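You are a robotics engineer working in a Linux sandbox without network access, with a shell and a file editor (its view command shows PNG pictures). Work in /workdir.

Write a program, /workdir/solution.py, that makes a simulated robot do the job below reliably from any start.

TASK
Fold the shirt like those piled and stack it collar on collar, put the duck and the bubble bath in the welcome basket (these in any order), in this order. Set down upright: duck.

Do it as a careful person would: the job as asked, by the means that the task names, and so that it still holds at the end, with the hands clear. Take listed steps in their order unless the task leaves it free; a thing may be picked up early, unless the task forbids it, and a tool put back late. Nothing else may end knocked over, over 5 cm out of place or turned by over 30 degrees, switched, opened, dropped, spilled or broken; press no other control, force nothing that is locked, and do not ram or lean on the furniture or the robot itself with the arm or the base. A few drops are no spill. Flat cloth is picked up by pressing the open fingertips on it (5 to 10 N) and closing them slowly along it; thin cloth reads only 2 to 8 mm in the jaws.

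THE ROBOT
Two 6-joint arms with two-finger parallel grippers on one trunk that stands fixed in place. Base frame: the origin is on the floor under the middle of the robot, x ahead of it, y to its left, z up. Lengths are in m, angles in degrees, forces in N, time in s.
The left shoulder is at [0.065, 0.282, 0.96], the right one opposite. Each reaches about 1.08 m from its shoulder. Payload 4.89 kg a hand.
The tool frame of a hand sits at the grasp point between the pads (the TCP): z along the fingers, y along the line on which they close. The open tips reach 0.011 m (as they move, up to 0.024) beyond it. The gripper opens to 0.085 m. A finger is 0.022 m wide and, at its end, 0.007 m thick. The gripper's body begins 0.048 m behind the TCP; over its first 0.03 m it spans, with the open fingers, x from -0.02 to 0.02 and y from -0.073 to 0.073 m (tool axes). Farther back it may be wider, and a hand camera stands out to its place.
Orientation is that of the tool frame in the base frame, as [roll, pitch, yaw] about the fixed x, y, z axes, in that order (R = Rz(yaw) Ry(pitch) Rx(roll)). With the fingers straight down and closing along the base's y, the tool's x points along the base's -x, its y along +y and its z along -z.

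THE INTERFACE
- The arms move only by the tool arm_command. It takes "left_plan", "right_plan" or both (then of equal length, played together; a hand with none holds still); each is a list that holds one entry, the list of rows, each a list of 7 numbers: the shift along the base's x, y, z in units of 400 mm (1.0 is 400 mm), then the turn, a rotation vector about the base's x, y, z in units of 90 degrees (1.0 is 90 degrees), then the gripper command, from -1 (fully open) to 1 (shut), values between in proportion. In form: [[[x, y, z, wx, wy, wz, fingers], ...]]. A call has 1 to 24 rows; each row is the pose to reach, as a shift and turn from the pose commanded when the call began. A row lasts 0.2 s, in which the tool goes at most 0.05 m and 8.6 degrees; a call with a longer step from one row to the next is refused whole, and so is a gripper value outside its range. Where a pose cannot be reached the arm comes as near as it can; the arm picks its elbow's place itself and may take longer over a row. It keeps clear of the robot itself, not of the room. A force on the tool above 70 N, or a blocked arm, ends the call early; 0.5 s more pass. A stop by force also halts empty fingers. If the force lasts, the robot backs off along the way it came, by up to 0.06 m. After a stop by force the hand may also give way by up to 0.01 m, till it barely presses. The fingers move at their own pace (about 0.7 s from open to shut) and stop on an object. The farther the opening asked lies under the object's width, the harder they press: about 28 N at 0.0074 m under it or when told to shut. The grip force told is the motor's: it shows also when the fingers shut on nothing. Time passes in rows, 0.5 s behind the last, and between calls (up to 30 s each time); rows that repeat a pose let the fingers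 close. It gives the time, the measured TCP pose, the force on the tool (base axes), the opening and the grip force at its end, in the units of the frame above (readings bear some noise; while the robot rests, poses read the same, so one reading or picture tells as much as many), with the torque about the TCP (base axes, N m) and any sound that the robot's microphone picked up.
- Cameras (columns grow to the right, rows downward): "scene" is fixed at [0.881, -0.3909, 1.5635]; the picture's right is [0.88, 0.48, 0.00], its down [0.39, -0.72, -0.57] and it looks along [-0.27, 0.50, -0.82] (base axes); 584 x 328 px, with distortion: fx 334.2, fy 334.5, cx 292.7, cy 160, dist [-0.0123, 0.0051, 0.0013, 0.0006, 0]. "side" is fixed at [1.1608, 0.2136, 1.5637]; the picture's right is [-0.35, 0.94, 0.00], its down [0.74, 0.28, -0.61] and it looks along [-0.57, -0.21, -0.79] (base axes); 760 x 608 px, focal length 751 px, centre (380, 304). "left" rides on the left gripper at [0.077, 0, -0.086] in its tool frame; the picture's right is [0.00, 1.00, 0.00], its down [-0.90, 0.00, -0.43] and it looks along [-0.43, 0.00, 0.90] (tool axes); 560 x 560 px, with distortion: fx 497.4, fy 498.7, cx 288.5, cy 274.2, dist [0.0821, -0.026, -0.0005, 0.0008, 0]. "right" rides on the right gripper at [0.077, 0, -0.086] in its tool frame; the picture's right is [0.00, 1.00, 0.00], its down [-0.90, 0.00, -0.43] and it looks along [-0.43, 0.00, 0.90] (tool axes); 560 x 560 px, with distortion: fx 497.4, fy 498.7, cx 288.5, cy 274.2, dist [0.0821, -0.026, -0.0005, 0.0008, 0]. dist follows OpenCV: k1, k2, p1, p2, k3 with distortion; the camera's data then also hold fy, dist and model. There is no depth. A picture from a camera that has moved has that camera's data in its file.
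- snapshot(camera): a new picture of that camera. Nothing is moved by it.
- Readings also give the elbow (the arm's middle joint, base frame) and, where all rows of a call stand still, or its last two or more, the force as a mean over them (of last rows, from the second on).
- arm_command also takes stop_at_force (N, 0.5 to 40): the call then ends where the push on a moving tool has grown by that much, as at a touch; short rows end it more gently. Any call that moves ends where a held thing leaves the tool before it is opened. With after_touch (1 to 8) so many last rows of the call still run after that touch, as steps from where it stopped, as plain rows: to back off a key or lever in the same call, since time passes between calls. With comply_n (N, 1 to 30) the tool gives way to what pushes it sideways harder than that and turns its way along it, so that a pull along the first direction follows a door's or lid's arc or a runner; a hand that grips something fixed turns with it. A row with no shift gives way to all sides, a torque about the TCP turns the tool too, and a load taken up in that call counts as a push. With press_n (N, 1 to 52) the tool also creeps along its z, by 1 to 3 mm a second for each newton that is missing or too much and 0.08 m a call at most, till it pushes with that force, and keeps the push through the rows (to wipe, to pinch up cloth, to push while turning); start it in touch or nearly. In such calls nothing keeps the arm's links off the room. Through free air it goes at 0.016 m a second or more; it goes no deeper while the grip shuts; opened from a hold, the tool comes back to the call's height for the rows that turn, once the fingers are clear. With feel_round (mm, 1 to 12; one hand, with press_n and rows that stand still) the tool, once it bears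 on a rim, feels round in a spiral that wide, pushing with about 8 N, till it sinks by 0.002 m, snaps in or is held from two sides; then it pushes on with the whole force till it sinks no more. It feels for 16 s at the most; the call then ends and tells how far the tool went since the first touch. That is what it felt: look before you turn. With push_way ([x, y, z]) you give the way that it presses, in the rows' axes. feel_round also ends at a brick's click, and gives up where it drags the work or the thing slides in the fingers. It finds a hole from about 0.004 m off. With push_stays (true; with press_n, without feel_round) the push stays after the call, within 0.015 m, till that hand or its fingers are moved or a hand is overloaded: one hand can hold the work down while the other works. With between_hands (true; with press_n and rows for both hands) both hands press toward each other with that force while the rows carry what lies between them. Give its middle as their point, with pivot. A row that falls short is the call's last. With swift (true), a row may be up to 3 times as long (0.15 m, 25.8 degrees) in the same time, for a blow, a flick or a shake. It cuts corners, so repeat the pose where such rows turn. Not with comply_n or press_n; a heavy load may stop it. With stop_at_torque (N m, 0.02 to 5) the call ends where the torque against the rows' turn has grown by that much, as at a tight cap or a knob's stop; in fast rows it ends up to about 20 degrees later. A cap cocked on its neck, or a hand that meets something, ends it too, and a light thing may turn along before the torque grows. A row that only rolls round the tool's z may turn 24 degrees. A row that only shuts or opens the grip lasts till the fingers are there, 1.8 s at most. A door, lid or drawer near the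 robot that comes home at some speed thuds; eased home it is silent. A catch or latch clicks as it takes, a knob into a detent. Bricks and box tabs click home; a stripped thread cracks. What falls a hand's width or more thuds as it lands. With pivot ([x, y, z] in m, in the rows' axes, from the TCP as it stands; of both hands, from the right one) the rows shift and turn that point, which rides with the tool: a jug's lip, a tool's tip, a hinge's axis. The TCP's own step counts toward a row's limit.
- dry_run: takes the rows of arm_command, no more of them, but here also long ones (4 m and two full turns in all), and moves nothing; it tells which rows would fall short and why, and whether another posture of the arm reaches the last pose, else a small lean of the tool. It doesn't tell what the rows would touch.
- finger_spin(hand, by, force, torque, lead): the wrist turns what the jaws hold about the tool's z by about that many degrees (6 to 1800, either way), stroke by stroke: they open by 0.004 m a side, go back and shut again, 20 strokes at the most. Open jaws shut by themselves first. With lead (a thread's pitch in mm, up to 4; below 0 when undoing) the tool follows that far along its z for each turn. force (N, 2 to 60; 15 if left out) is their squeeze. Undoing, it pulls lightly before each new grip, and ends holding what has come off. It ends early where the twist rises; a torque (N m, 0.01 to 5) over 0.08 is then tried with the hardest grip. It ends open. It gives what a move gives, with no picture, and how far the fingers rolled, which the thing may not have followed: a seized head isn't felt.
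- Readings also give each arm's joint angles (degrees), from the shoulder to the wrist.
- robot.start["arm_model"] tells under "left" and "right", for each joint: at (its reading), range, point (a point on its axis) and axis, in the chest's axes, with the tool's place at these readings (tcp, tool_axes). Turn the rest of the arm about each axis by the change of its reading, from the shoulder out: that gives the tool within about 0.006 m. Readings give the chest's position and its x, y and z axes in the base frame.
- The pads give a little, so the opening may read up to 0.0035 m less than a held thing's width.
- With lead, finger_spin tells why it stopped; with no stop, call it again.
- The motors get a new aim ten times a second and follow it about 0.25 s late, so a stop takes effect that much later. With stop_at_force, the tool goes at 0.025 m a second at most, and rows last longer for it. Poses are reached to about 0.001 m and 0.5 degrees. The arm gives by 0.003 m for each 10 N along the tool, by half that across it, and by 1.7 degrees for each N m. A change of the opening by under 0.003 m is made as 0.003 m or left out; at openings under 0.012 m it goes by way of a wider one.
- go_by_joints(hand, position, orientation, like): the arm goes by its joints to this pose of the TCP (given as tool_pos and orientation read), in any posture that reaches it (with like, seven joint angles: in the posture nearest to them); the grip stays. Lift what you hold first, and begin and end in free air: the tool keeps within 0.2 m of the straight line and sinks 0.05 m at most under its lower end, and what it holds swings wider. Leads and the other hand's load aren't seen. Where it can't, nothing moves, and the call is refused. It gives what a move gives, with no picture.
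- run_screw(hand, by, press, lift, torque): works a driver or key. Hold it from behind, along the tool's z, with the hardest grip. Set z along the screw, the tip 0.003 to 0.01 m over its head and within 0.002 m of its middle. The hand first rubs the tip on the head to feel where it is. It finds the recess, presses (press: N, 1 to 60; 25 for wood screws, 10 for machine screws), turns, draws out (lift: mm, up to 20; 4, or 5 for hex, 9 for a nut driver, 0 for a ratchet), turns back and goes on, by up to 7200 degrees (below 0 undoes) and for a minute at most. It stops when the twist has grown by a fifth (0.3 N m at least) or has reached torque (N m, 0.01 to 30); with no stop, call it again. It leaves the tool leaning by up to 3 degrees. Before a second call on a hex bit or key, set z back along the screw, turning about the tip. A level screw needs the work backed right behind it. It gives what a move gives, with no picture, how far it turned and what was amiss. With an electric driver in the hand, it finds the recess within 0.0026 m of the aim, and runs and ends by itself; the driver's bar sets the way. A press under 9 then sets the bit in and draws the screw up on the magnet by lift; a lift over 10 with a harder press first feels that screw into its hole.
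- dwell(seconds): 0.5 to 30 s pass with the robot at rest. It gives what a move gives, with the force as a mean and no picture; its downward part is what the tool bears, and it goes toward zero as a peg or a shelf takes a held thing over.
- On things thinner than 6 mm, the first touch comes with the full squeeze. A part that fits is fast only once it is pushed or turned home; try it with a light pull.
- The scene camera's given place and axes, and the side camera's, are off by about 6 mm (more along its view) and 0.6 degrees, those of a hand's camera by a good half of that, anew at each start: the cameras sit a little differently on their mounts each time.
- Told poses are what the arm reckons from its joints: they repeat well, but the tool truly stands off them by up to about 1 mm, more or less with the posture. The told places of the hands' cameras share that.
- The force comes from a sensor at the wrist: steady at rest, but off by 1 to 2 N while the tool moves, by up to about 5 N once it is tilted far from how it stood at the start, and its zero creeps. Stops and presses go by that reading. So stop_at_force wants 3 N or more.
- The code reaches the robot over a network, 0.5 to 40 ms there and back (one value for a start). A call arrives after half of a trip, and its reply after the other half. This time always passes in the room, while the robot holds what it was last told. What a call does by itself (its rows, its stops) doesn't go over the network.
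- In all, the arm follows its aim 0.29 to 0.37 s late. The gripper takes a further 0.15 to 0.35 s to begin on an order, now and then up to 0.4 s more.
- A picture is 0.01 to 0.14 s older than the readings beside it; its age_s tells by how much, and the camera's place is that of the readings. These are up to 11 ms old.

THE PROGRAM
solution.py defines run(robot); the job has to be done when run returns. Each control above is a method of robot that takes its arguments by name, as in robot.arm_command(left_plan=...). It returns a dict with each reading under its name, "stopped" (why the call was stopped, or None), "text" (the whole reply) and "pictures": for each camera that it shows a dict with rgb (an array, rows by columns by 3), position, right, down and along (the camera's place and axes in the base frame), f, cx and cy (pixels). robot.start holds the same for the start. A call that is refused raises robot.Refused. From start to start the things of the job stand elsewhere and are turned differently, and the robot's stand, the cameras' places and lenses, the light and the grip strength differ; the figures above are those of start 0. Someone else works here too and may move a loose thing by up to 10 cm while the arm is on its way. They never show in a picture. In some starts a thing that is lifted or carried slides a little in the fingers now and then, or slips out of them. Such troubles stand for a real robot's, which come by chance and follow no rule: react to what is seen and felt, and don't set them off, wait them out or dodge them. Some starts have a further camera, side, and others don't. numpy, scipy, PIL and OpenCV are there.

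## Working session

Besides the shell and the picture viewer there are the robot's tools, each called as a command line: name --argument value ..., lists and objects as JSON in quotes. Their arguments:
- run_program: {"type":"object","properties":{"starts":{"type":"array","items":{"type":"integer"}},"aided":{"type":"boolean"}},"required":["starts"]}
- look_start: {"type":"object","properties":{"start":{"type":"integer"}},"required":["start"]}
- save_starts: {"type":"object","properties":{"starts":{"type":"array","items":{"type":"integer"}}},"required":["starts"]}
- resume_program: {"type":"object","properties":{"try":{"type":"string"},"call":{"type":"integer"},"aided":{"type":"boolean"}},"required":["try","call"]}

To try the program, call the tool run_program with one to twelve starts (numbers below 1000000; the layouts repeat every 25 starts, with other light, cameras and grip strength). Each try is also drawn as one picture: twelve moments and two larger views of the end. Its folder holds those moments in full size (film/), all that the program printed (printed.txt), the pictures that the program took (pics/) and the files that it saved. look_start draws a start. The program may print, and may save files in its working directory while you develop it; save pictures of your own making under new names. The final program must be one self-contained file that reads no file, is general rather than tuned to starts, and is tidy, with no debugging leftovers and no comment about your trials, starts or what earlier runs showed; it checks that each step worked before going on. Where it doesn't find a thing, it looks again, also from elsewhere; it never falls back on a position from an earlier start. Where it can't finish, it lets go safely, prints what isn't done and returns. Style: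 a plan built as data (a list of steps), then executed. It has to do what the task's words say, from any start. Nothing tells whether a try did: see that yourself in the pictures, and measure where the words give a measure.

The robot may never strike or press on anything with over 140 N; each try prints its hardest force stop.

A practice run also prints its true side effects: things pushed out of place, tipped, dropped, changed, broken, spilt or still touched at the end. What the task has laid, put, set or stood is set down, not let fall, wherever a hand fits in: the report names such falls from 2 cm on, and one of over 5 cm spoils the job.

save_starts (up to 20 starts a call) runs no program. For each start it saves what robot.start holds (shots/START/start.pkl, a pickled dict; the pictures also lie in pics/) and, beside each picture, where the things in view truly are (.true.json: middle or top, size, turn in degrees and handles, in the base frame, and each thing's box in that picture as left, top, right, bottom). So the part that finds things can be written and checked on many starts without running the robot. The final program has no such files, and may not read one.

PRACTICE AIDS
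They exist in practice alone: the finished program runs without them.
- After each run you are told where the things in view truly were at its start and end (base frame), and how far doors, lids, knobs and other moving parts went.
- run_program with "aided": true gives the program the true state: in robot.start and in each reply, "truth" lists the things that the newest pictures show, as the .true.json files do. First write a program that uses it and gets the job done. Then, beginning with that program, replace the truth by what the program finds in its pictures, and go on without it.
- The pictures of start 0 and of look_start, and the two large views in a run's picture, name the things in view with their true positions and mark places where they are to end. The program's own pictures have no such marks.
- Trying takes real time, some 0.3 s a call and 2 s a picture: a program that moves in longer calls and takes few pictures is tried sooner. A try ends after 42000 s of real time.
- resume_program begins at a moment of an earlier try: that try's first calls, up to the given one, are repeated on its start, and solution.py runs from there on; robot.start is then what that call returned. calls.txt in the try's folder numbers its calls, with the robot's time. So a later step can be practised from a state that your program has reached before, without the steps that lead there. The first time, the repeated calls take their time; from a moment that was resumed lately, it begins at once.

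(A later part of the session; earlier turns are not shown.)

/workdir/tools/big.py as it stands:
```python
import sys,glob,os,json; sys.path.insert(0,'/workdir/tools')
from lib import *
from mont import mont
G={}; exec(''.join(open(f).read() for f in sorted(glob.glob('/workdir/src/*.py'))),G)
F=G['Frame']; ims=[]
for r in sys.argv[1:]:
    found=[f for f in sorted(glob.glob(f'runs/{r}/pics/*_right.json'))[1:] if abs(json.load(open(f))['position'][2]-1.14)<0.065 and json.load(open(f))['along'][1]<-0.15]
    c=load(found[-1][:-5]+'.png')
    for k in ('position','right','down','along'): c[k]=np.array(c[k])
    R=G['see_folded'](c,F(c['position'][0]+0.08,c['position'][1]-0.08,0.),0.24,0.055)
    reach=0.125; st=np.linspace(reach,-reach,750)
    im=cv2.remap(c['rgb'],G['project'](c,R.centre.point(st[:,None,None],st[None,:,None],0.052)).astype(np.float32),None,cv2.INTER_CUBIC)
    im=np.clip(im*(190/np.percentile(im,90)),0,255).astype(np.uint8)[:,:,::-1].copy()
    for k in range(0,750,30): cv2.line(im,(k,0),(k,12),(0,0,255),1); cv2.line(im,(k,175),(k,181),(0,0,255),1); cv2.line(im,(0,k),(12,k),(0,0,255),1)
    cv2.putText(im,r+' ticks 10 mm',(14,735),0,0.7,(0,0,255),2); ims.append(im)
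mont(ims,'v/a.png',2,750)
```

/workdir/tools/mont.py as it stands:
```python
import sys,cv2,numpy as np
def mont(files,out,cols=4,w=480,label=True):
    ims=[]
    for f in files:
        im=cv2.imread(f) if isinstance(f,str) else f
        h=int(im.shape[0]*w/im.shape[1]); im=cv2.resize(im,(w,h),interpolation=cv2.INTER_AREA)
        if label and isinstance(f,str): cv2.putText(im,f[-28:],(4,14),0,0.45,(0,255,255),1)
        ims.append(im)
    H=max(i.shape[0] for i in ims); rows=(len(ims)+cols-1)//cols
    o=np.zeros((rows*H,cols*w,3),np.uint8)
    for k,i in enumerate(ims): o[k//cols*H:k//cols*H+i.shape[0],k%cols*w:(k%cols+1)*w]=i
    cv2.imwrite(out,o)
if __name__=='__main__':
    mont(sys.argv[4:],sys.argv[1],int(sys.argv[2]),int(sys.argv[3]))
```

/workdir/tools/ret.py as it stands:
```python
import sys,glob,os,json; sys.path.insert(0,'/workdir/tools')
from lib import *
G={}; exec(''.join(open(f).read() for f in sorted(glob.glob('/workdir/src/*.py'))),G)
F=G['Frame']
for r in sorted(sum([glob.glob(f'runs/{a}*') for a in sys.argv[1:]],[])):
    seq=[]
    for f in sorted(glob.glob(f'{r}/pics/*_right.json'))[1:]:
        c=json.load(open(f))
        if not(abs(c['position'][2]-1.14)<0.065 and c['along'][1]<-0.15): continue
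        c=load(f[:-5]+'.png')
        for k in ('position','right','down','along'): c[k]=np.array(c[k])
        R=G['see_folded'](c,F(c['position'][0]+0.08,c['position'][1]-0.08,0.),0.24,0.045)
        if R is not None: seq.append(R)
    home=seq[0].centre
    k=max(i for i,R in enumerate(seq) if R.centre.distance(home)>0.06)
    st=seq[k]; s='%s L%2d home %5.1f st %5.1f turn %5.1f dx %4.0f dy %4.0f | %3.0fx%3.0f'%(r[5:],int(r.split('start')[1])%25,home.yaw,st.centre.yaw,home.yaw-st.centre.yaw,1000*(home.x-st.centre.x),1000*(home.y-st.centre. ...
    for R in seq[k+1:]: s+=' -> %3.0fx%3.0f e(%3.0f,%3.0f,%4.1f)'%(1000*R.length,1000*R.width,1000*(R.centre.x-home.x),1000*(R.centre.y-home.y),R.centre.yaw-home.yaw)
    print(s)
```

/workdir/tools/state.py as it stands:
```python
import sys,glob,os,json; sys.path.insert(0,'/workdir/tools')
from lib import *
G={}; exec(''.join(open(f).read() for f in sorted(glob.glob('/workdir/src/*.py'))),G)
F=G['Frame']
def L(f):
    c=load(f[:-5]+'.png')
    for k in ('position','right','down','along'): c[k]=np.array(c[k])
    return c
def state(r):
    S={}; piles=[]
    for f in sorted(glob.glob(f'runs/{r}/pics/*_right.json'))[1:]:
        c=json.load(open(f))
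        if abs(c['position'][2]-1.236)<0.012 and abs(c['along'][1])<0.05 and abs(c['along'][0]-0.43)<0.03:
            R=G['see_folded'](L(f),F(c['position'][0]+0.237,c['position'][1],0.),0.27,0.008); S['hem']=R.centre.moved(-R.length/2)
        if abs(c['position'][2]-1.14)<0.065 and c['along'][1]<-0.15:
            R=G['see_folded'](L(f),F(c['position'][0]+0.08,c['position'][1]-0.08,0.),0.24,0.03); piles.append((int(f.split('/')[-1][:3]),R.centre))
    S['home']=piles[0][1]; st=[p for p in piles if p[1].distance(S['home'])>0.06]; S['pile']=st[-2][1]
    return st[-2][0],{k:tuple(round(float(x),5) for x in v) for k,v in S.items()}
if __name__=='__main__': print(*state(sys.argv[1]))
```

View /workdir/runs/049_start7013/film.png

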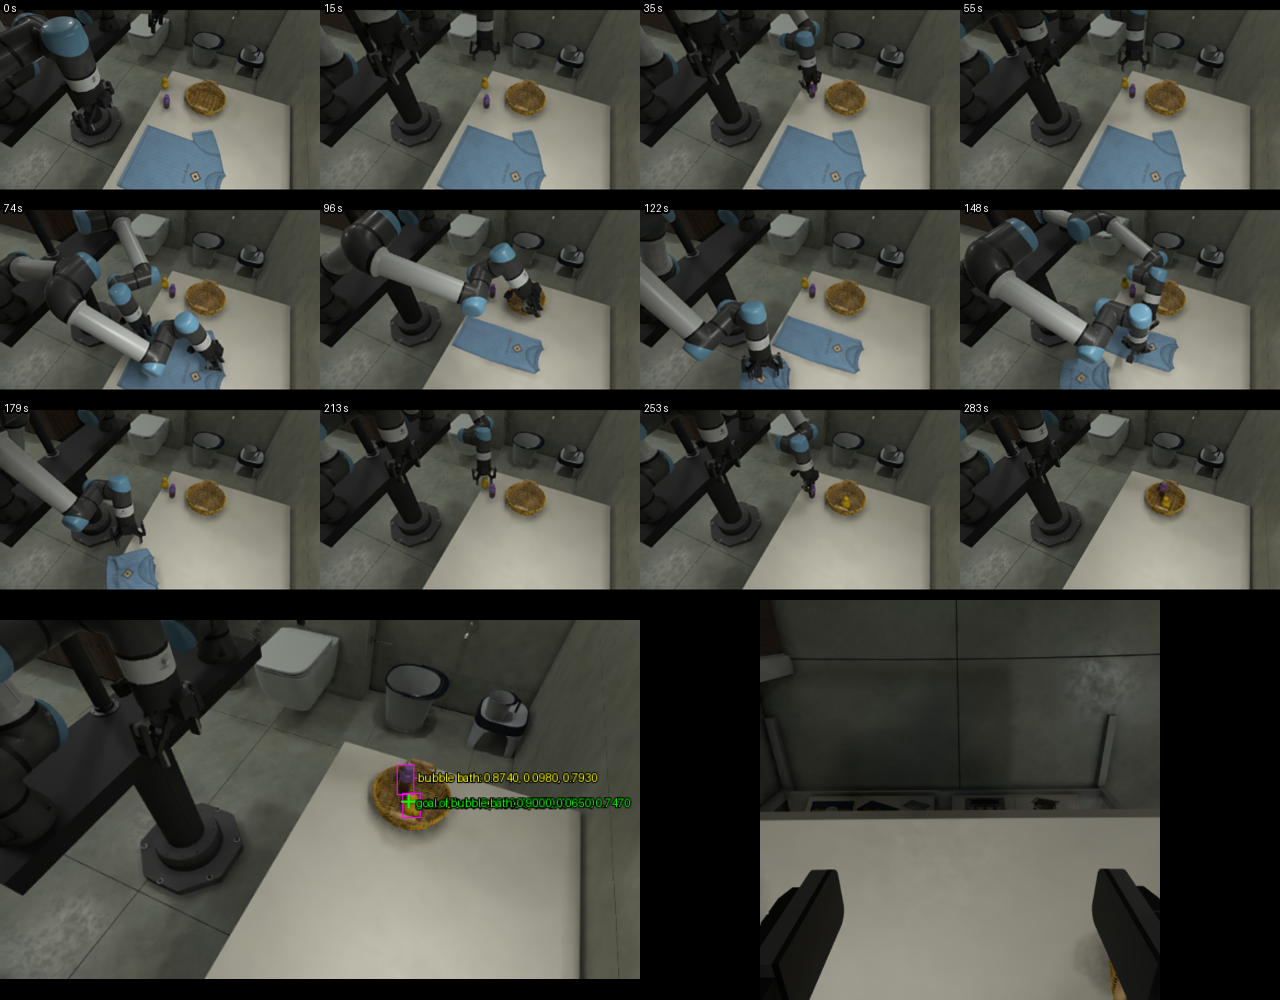

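run_program --starts '[8002,8003,8005,8008,8009,8010,8012,8013,8017,8021,8022,8023]'

```text
start 8002: the program ran to its end; ended at 269 s after 162 calls; force stops 0; side effects: none; picture: runs/050_start8002/film.png
truly, at the start (base frame, m): blue sleep shirt middle [0.895, -0.335, 0.742], its own corners (two of the hem, then the upper outer ends) [[0.685, -0.191, 0.742], [0.695, -0.492, 0.743], [1.004, -0.561, 0.743], [0.988, -0.101, 0.743]], the middle of its top edge [1.075, -0.329, 0.742], 100% lying open; duck middle [0.739, 0.105, 0.767], turned 159.0 degrees; welcome basket top [0.9, 0.065, 0.747], turned 0.0 degrees; bubble bath middle [0.756, -0.046, 0.786], turned 45.0 degrees; welcome basket middle [0.9, 0.065, 0.775], turned 0.0 degrees
truly, at the end (base frame, m): blue sleep shirt middle [0.79, -0.683, 0.795], its own corners (two of the hem, then the upper outer ends) [[0.87, -0.673, 0.796], [0.858, -0.744, 0.788], [0.837, -0.711, 0.788], [0.828, -0.73, 0.798]], the middle of its top edge [0.893, -0.692, 0.782], 28% lying open; duck middle [0.919, 0.039, 0.774], turned 61.0 degrees; welcome basket top [0.9, 0.065, 0.747], turned 0.0 degrees; bubble bath middle [0.885, 0.101, 0.793], turned -23.0 degrees
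The shirt is on its pile; the duck and the bubble bath are in the basket.

start 8003: the program ran to its end; ended at 271 s after 160 calls; force stops 0; side effects: none; picture: runs/050_start8003/film.png
truly, at the start (base frame, m): blue sleep shirt middle [0.895, -0.235, 0.742], its own corners (two of the hem, then the upper outer ends) [[0.685, -0.091, 0.742], [0.695, -0.392, 0.743], [1.004, -0.461, 0.743], [0.988, -0.001, 0.743]], the middle of its top edge [1.075, -0.229, 0.742], 100% lying open; duck middle [0.742, 0.147, 0.767], turned -22.0 degrees; welcome basket top [0.9, 0.165, 0.747], turned 0.0 degrees; bubble bath middle [0.793, 0.016, 0.786], turned 163.0 degrees; welcome basket middle [0.9, 0.165, 0.775], turned 0.0 degrees
truly, at the end (base frame, m): blue sleep shirt middle [0.835, -0.572, 0.794], its own corners (two of the hem, then the upper outer ends) [[0.912, -0.575, 0.792], [0.87, -0.638, 0.796], [0.874, -0.607, 0.786], [0.865, -0.629, 0.8]], the middle of its top edge [0.937, -0.606, 0.782], 29% lying open; duck middle [0.917, 0.141, 0.774], turned -97.0 degrees; welcome basket top [0.9, 0.165, 0.747], turned 0.0 degrees; bubble bath middle [0.876, 0.201, 0.793], turned 74.0 degrees
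The shirt is on its pile; the duck and the bubble bath are in the basket.

start 8005: the program ran to its end; ended at 260 s after 162 calls; force stops 0; side effects: none; picture: runs/050_start8005/film.png
truly, at the start (base frame, m): blue sleep shirt middle [0.895, -0.235, 0.742], its own corners (two of the hem, then the upper outer ends) [[0.685, -0.091, 0.742], [0.695, -0.392, 0.743], [1.004, -0.461, 0.743], [0.988, -0.001, 0.743]], the middle of its top edge [1.075, -0.229, 0.742], 100% lying open; duck middle [0.734, 0.02, 0.767], turned 30.0 degrees; welcome basket top [0.9, 0.165, 0.747], turned 0.0 degrees; bubble bath middle [0.744, 0.195, 0.786], turned -26.0 degrees; welcome basket middle [0.9, 0.165, 0.775], turned 0.0 degrees
truly, at the end (base frame, m): blue sleep shirt middle [0.845, -0.613, 0.795], its own corners (two of the hem, then the upper outer ends) [[0.909, -0.561, 0.798], [0.93, -0.637, 0.79], [0.883, -0.591, 0.785], [0.901, -0.628, 0.793]], the middle of its top edge [0.941, -0.569, 0.785], 28% lying open; duck middle [0.921, 0.146, 0.774], turned 41.0 degrees; welcome basket top [0.9, 0.165, 0.747], turned 0.0 degrees; bubble bath middle [0.877, 0.205, 0.793], turned -86.0 degrees
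The shirt is on its pile; the duck and the bubble bath are in the basket.

start 8008: the program ran to its end; ended at 268 s after 162 calls; force stops 0; side effects: none; picture: runs/050_start8008/film.png
truly, at the start (base frame, m): blue sleep shirt middle [0.845, -0.235, 0.742], its own corners (two of the hem, then the upper outer ends) [[0.635, -0.091, 0.742], [0.645, -0.392, 0.743], [0.954, -0.461, 0.743], [0.938, -0.001, 0.743]], the middle of its top edge [1.025, -0.229, 0.742], 100% lying open; duck middle [0.674, 0.176, 0.767], turned 6.0 degrees; welcome basket top [0.85, 0.165, 0.747], turned 0.0 degrees; bubble bath middle [0.704, 0.006, 0.786], turned 127.0 degrees; welcome basket middle [0.85, 0.165, 0.775], turned 0.0 degrees
truly, at the end (base frame, m): blue sleep shirt middle [0.822, -0.6, 0.795], its own corners (two of the hem, then the upper outer ends) [[0.903, -0.589, 0.795], [0.878, -0.663, 0.79], [0.868, -0.601, 0.786], [0.847, -0.659, 0.796]], the middle of its top edge [0.925, -0.622, 0.782], 29% lying open; duck middle [0.873, 0.141, 0.774], turned 36.0 degrees; welcome basket top [0.85, 0.165, 0.747], turned 0.0 degrees; bubble bath middle [0.825, 0.203, 0.793], turned 36.0 degrees
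The shirt is on its pile; the duck and the bubble bath are in the basket.

start 8009: the program ran to its end; ended at 259 s after 160 calls; force stops 0; side effects: none; picture: runs/050_start8009/film.png
truly, at the start (base frame, m): blue sleep shirt middle [0.895, -0.235, 0.742], its own corners (two of the hem, then the upper outer ends) [[0.685, -0.091, 0.742], [0.695, -0.392, 0.743], [1.004, -0.461, 0.743], [0.988, -0.001, 0.743]], the middle of its top edge [1.075, -0.229, 0.742], 100% lying open; duck middle [0.75, 0.258, 0.767], turned 177.0 degrees; welcome basket top [0.9, 0.165, 0.747], turned 0.0 degrees; bubble bath middle [0.793, -0.055, 0.786], turned -92.0 degrees; folded blue sleep shirt middle [0.82, -0.568, 0.77], turned -60.0 degrees; folded blue sleep shirt middle [0.827, -0.571, 0.75], turned -63.0 degrees; welcome basket middle [0.9, 0.165, 0.775], turned 0.0 degrees
truly, at the end (base frame, m): blue sleep shirt middle [0.809, -0.58, 0.795], its own corners (two of the hem, then the upper outer ends) [[0.879, -0.489, 0.793], [0.905, -0.588, 0.791], [0.844, -0.555, 0.786], [0.856, -0.579, 0.799]], the middle of its top edge [0.891, -0.525, 0.788], 29% lying open; duck middle [0.917, 0.149, 0.774], turned -142.0 degrees; welcome basket top [0.9, 0.165, 0.747], turned 0.0 degrees; bubble bath middle [0.875, 0.205, 0.793], turned -116.0 degrees
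The shirt is on its pile; the duck and the bubble bath are in the basket.

start 8010: the program ran to its end; ended at 230 s after 138 calls; force stops 0; side effects: none; picture: runs/050_start8010/film.png
truly, at the start (base frame, m): blue sleep shirt middle [0.845, -0.285, 0.742], its own corners (two of the hem, then the upper outer ends) [[0.635, -0.141, 0.742], [0.645, -0.442, 0.743], [0.954, -0.511, 0.743], [0.938, -0.051, 0.743]], the middle of its top edge [1.025, -0.279, 0.742], 100% lying open; duck middle [0.683, 0.184, 0.767], turned 112.0 degrees; welcome basket top [0.85, 0.115, 0.747], turned 0.0 degrees; bubble bath middle [0.68, 0.038, 0.786], turned 104.0 degrees; welcome basket middle [0.85, 0.115, 0.775], turned 0.0 degrees
truly, at the end (base frame, m): blue sleep shirt middle [0.732, -0.631, 0.794], its own corners (two of the hem, then the upper outer ends) [[0.798, -0.587, 0.794], [0.818, -0.66, 0.789], [0.774, -0.616, 0.785], [0.789, -0.651, 0.792]], the middle of its top edge [0.832, -0.591, 0.782], 30% lying open; duck middle [0.866, 0.086, 0.774], turned 41.0 degrees; welcome basket top [0.85, 0.115, 0.747], turned 0.0 degrees; bubble bath middle [0.824, 0.148, 0.793], turned 40.0 degrees
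The shirt is on its pile; the duck and the bubble bath are in the basket.

start 8012: the program ran to its end; ended at 225 s after 135 calls; force stops 0; side effects: none; picture: runs/050_start8012/film.png
truly, at the start (base frame, m): blue sleep shirt middle [0.845, -0.185, 0.742], its own corners (two of the hem, then the upper outer ends) [[0.635, -0.041, 0.742], [0.645, -0.342, 0.743], [0.954, -0.411, 0.743], [0.938, 0.049, 0.743]], the middle of its top edge [1.025, -0.179, 0.742], 100% lying open; duck middle [0.663, 0.242, 0.767], turned 98.0 degrees; welcome basket top [0.85, 0.215, 0.747], turned 0.0 degrees; bubble bath middle [0.642, 0.161, 0.786], turned 108.0 degrees; welcome basket middle [0.85, 0.215, 0.775], turned 0.0 degrees
truly, at the end (base frame, m): blue sleep shirt middle [0.76, -0.529, 0.796], its own corners (two of the hem, then the upper outer ends) [[0.837, -0.516, 0.795], [0.808, -0.579, 0.799], [0.808, -0.552, 0.787], [0.8, -0.566, 0.801]], the middle of its top edge [0.864, -0.545, 0.782], 29% lying open; duck middle [0.873, 0.194, 0.774], turned 72.0 degrees; welcome basket top [0.85, 0.215, 0.747], turned 0.0 degrees; bubble bath middle [0.826, 0.249, 0.793], turned 65.0 degrees
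The shirt is on its pile; the duck and the bubble bath are in the basket.

start 8013: the program ran to its end; ended at 263 s after 162 calls; force stops 0; side effects: none; picture: runs/050_start8013/film.png
truly, at the start (base frame, m): blue sleep shirt middle [0.895, -0.335, 0.742], its own corners (two of the hem, then the upper outer ends) [[0.685, -0.191, 0.742], [0.695, -0.492, 0.743], [1.004, -0.561, 0.743], [0.988, -0.101, 0.743]], the middle of its top edge [1.075, -0.329, 0.742], 100% lying open; duck middle [0.658, 0.085, 0.767], turned -153.0 degrees; welcome basket top [0.9, 0.065, 0.747], turned 0.0 degrees; bubble bath middle [0.725, -0.05, 0.786], turned -5.0 degrees
truly, at the end (base frame, m): blue sleep shirt middle [0.78, -0.664, 0.795], its own corners (two of the hem, then the upper outer ends) [[0.863, -0.631, 0.795], [0.855, -0.713, 0.789], [0.826, -0.682, 0.787], [0.806, -0.723, 0.8]], the middle of its top edge [0.882, -0.663, 0.783], 28% lying open; duck middle [0.915, 0.052, 0.774], turned -145.0 degrees; welcome basket top [0.9, 0.065, 0.747], turned 0.0 degrees; bubble bath middle [0.879, 0.113, 0.793], turned -100.0 degrees
The shirt is on its pile; the duck and the bubble bath are in the basket.

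start 8017: the program ran to its end; ended at 269 s after 162 calls; force stops 0; side effects: none; picture: runs/050_start8017/film.png
truly, at the start (base frame, m): blue sleep shirt middle [0.895, -0.285, 0.742], its own corners (two of the hem, then the upper outer ends) [[0.685, -0.141, 0.742], [0.695, -0.442, 0.743], [1.004, -0.511, 0.743], [0.988, -0.051, 0.743]], the middle of its top edge [1.075, -0.279, 0.742], 100% lying open; duck middle [0.736, 0.181, 0.767], turned -145.0 degrees; welcome basket top [0.9, 0.115, 0.747], turned 0.0 degrees; bubble bath middle [0.796, -0.027, 0.786], turned -100.0 degrees; welcome basket middle [0.9, 0.115, 0.775], turned 0.0 degrees
truly, at the end (base frame, m): blue sleep shirt middle [0.787, -0.614, 0.794], its own corners (two of the hem, then the upper outer ends) [[0.87, -0.606, 0.796], [0.841, -0.687, 0.79], [0.831, -0.659, 0.789], [0.835, -0.643, 0.802]], the middle of its top edge [0.888, -0.634, 0.782], 30% lying open; duck middle [0.919, 0.088, 0.774], turned -146.0 degrees; welcome basket top [0.9, 0.115, 0.747], turned 0.0 degrees; bubble bath middle [0.877, 0.148, 0.793], turned 167.0 degrees
The shirt is on its pile; the duck and the bubble bath are in the basket.

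start 8021: the program ran to its end; ended at 279 s after 163 calls; force stops 0; side effects: none; picture: runs/050_start8021/film.png
truly, at the start (base frame, m): blue sleep shirt middle [0.895, -0.285, 0.742], its own corners (two of the hem, then the upper outer ends) [[0.685, -0.141, 0.742], [0.695, -0.442, 0.743], [1.004, -0.511, 0.743], [0.988, -0.051, 0.743]], the middle of its top edge [1.075, -0.279, 0.742], 100% lying open; duck middle [0.846, -0.077, 0.767], turned 127.0 degrees; welcome basket top [0.9, 0.115, 0.747], turned 0.0 degrees; bubble bath middle [0.748, 0.146, 0.786], turned 172.0 degrees; welcome basket middle [0.9, 0.115, 0.775], turned 0.0 degrees
truly, at the end (base frame, m): blue sleep shirt middle [0.881, -0.632, 0.795], its own corners (two of the hem, then the upper outer ends) [[0.959, -0.604, 0.795], [0.958, -0.663, 0.79], [0.933, -0.635, 0.786], [0.929, -0.668, 0.795]], the middle of its top edge [0.982, -0.617, 0.782], 29% lying open; duck middle [0.92, 0.086, 0.774], turned 42.0 degrees; welcome basket top [0.9, 0.115, 0.747], turned 0.0 degrees; bubble bath middle [0.876, 0.147, 0.793], turned 109.0 degrees
The shirt is on its pile; the duck and the bubble bath are in the basket.

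start 8022: the program ran to its end; ended at 263 s after 163 calls; force stops 0; side effects: none; picture: runs/050_start8022/film.png
truly, at the start (base frame, m): blue sleep shirt middle [0.845, -0.285, 0.742], its own corners (two of the hem, then the upper outer ends) [[0.635, -0.141, 0.742], [0.645, -0.442, 0.743], [0.954, -0.511, 0.743], [0.938, -0.051, 0.743]], the middle of its top edge [1.025, -0.279, 0.742], 100% lying open; duck middle [0.657, 0.184, 0.767], turned -145.0 degrees; welcome basket top [0.85, 0.115, 0.747], turned 0.0 degrees; bubble bath middle [0.799, -0.059, 0.786], turned 124.0 degrees; welcome basket middle [0.85, 0.115, 0.775], turned 0.0 degrees
truly, at the end (base frame, m): blue sleep shirt middle [0.775, -0.625, 0.795], its own corners (two of the hem, then the upper outer ends) [[0.86, -0.623, 0.793], [0.838, -0.685, 0.788], [0.816, -0.667, 0.789], [0.807, -0.677, 0.803]], the middle of its top edge [0.875, -0.649, 0.782], 29% lying open; duck middle [0.87, 0.093, 0.774], turned -147.0 degrees; welcome basket top [0.85, 0.115, 0.747], turned 0.0 degrees; bubble bath middle [0.829, 0.155, 0.793], turned 97.0 degrees
The shirt is on its pile; the duck and the bubble bath are in the basket.

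start 8023: the program ran to its end; ended at 235 s after 138 calls; force stops 0; side effects: none; picture: runs/050_start8023/film.png
truly, at the start (base frame, m): blue sleep shirt middle [0.895, -0.285, 0.742], its own corners (two of the hem, then the upper outer ends) [[0.685, -0.141, 0.742], [0.695, -0.442, 0.743], [1.004, -0.511, 0.743], [0.988, -0.051, 0.743]], the middle of its top edge [1.075, -0.279, 0.742], 100% lying open; duck middle [0.725, 0.205, 0.767], turned -166.0 degrees; welcome basket top [0.9, 0.115, 0.747], turned 0.0 degrees; bubble bath middle [0.732, 0.123, 0.786], turned -94.0 degrees; welcome basket middle [0.9, 0.115, 0.775], turned 0.0 degrees
truly, at the end (base frame, m): blue sleep shirt middle [0.84, -0.636, 0.794], its own corners (two of the hem, then the upper outer ends) [[0.941, -0.597, 0.795], [0.902, -0.702, 0.79], [0.887, -0.633, 0.786], [0.87, -0.686, 0.793]], the middle of its top edge [0.942, -0.652, 0.782], 29% lying open; duck middle [0.914, 0.092, 0.774], turned -137.0 degrees; welcome basket top [0.9, 0.115, 0.747], turned 0.0 degrees; bubble bath middle [0.874, 0.152, 0.793], turned -157.0 degrees
The shirt is on its pile; the duck and the bubble bath are in the basket.
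```

```bash
cd /workdir && N=$(ls runs | tail -1 | cut -c1-3) && echo run $N && python3 tools/ret.py $N | tee q/ret_$N.txt && python3 tools/end.py $N | tee q/end_$N.txt && cp v/a.png v/end_last.png
```

```text
run 050
050_start8002 L 2 home -10.0 st  35.0 turn -45.0 dx   94 dy -222 | 208x183 -> 205x181 e( -6, -6, 3.0)
050_start8003 L 3 home -23.5 st  26.5 turn -50.0 dx  132 dy -159 | 206x188 -> 204x183 e( -5, -5, 0.5)
050_start8005 L 5 home  20.5 st  23.5 turn  -3.0 dx  147 dy -176 | 205x197 -> 207x197 e( -3,-19,-1.0)
050_start8008 L 8 home -16.5 st  18.0 turn -34.5 dx  161 dy -182 | 205x199 -> 204x193 e(  0,-13,-1.5)
050_start8009 L 9 home  29.5 st  26.0 turn   3.5 dx  102 dy -148 | 207x199 -> 208x199 e(  3,-12,-2.0)
050_start8010 L10 home  18.0 st  23.0 turn  -5.0 dx   90 dy -191 | 208x190 -> 209x189 e( -9, -6, 1.5)
050_start8012 L12 home -11.0 st  11.5 turn -22.5 dx  120 dy -176 | 202x182 -> 202x182 e(-13, -2, 0.0)
050_start8013 L13 home  -6.0 st  33.5 turn -39.5 dx   77 dy -196 | 208x182 -> 207x179 e( -1, -9, 2.0)
050_start8017 L17 home -18.5 st  32.0 turn -50.5 dx   93 dy -182 | 205x194 -> 200x192 e( -8, -0, 4.0)
050_start8021 L21 home   3.5 st  33.5 turn -30.0 dx  174 dy -185 | 207x191 -> 206x190 e( -1,-10, 4.0)
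050_start8022 L22 home -17.0 st  25.5 turn -42.5 dx  121 dy -199 | 207x181 -> 206x180 e( -7, -1, 3.0)
050_start8023 L23 home -17.0 st  34.0 turn -51.0 dx  143 dy -187 | 208x209 -> 205x204 e( -5, -9, 4.5)
050_start8002 199x176; 050_start8003 199x177; 050_start8005 201x191; 050_start8008 199x188; 050_start8009 202x193; 050_start8010 203x183; 050_start8012 196x177; 050_start8013 200x173; 050_start8017 195x187; 050_start8021 200x184; 050_start8022 199x176; 050_start8023 200x198; 
```

View /workdir/v/end_last.png

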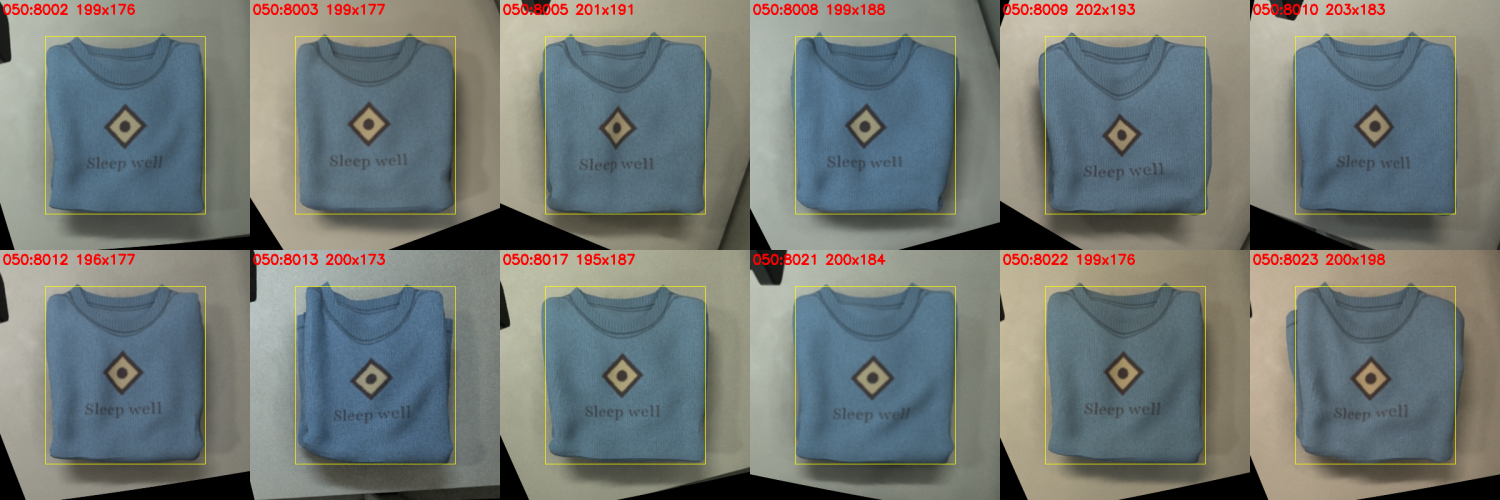

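```bash
cd /workdir && python3 tools/big.py 050_start8013 050_start8023 && cp v/a.png v/b.png && python3 tools/taper.py 050
```

```text
050_start8002 L 2 x 0.662 y -0.233 widths [170 170 171 161 156] taper  14 len 384
050_start8003 L 3 x 0.661 y -0.196 widths [172 171 171 164 161] taper  11 len 386
050_start8005 L 5 x 0.667 y -0.197 widths [171 170 171 166 162] taper   9 len 385
050_start8008 L 8 x 0.639 y -0.203 widths [170 169 169 165 161] taper   9 len 391
050_start8009 L 9 x 0.664 y -0.196 widths [173 173 174 168 163] taper  10 len 392
050_start8010 L10 x 0.633 y -0.212 widths [170 170 170 167 162] taper   8 len 385
050_start8012 L12 x 0.635 y -0.149 widths [168 168 170 164 159] taper   9 len 380
050_start8013 L13 x 0.666 y -0.232 widths [168 170 169 157 151] taper  17 len 387
050_start8017 L17 x 0.665 y -0.214 widths [169 171 172 167 162] taper   7 len 385
050_start8021 L21 x 0.664 y -0.218 widths [170 171 172 165 161] taper   9 len 387
050_start8022 L22 x 0.635 y -0.215 widths [170 170 171 162 156] taper  14 len 385
050_start8023 L23 x 0.664 y -0.220 widths [170 171 171 165 162] taper   8 len 389
mean [170. 170. 171. 164. 160.] sd [1.4 1.2 1.3 2.9 3.4] taper 10.4 2.9
```

View /workdir/v/b.png

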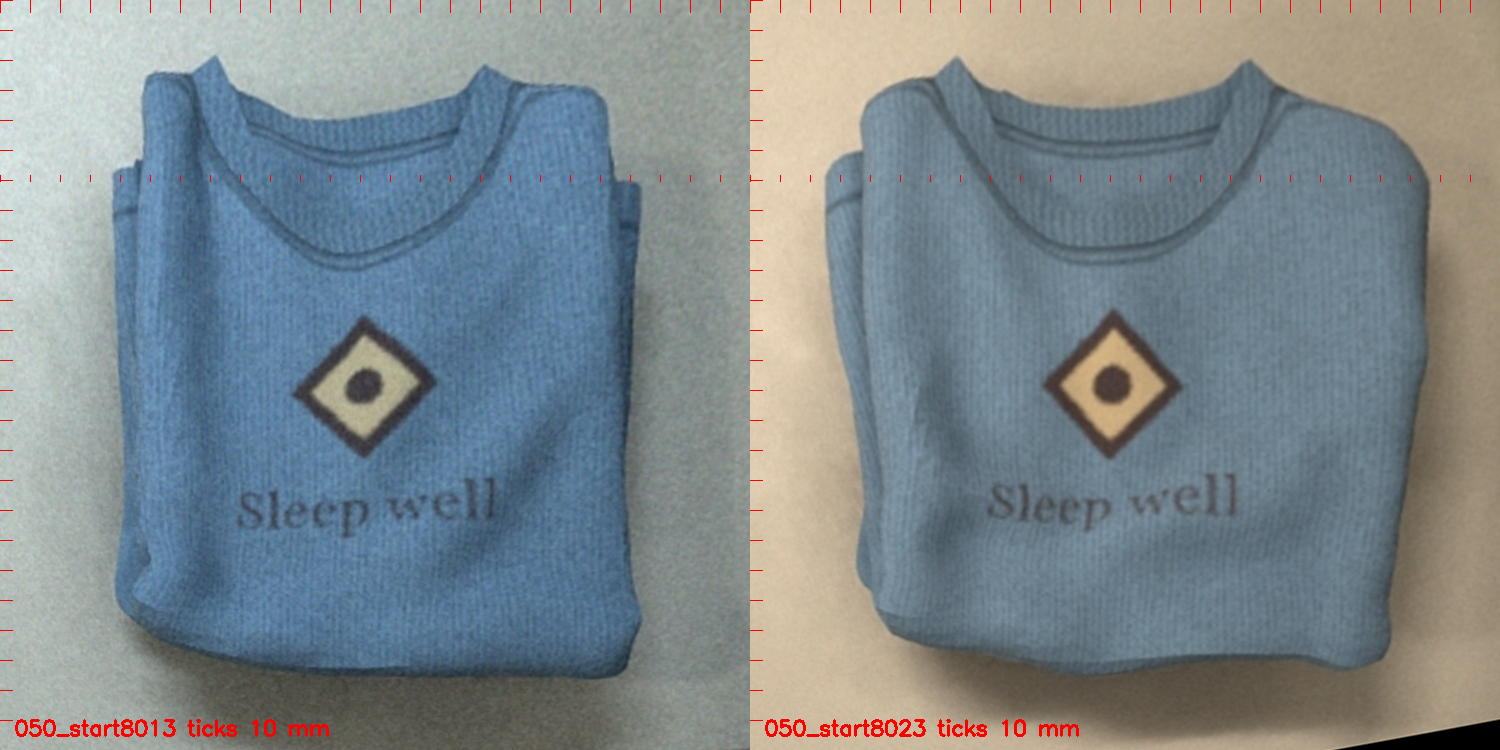

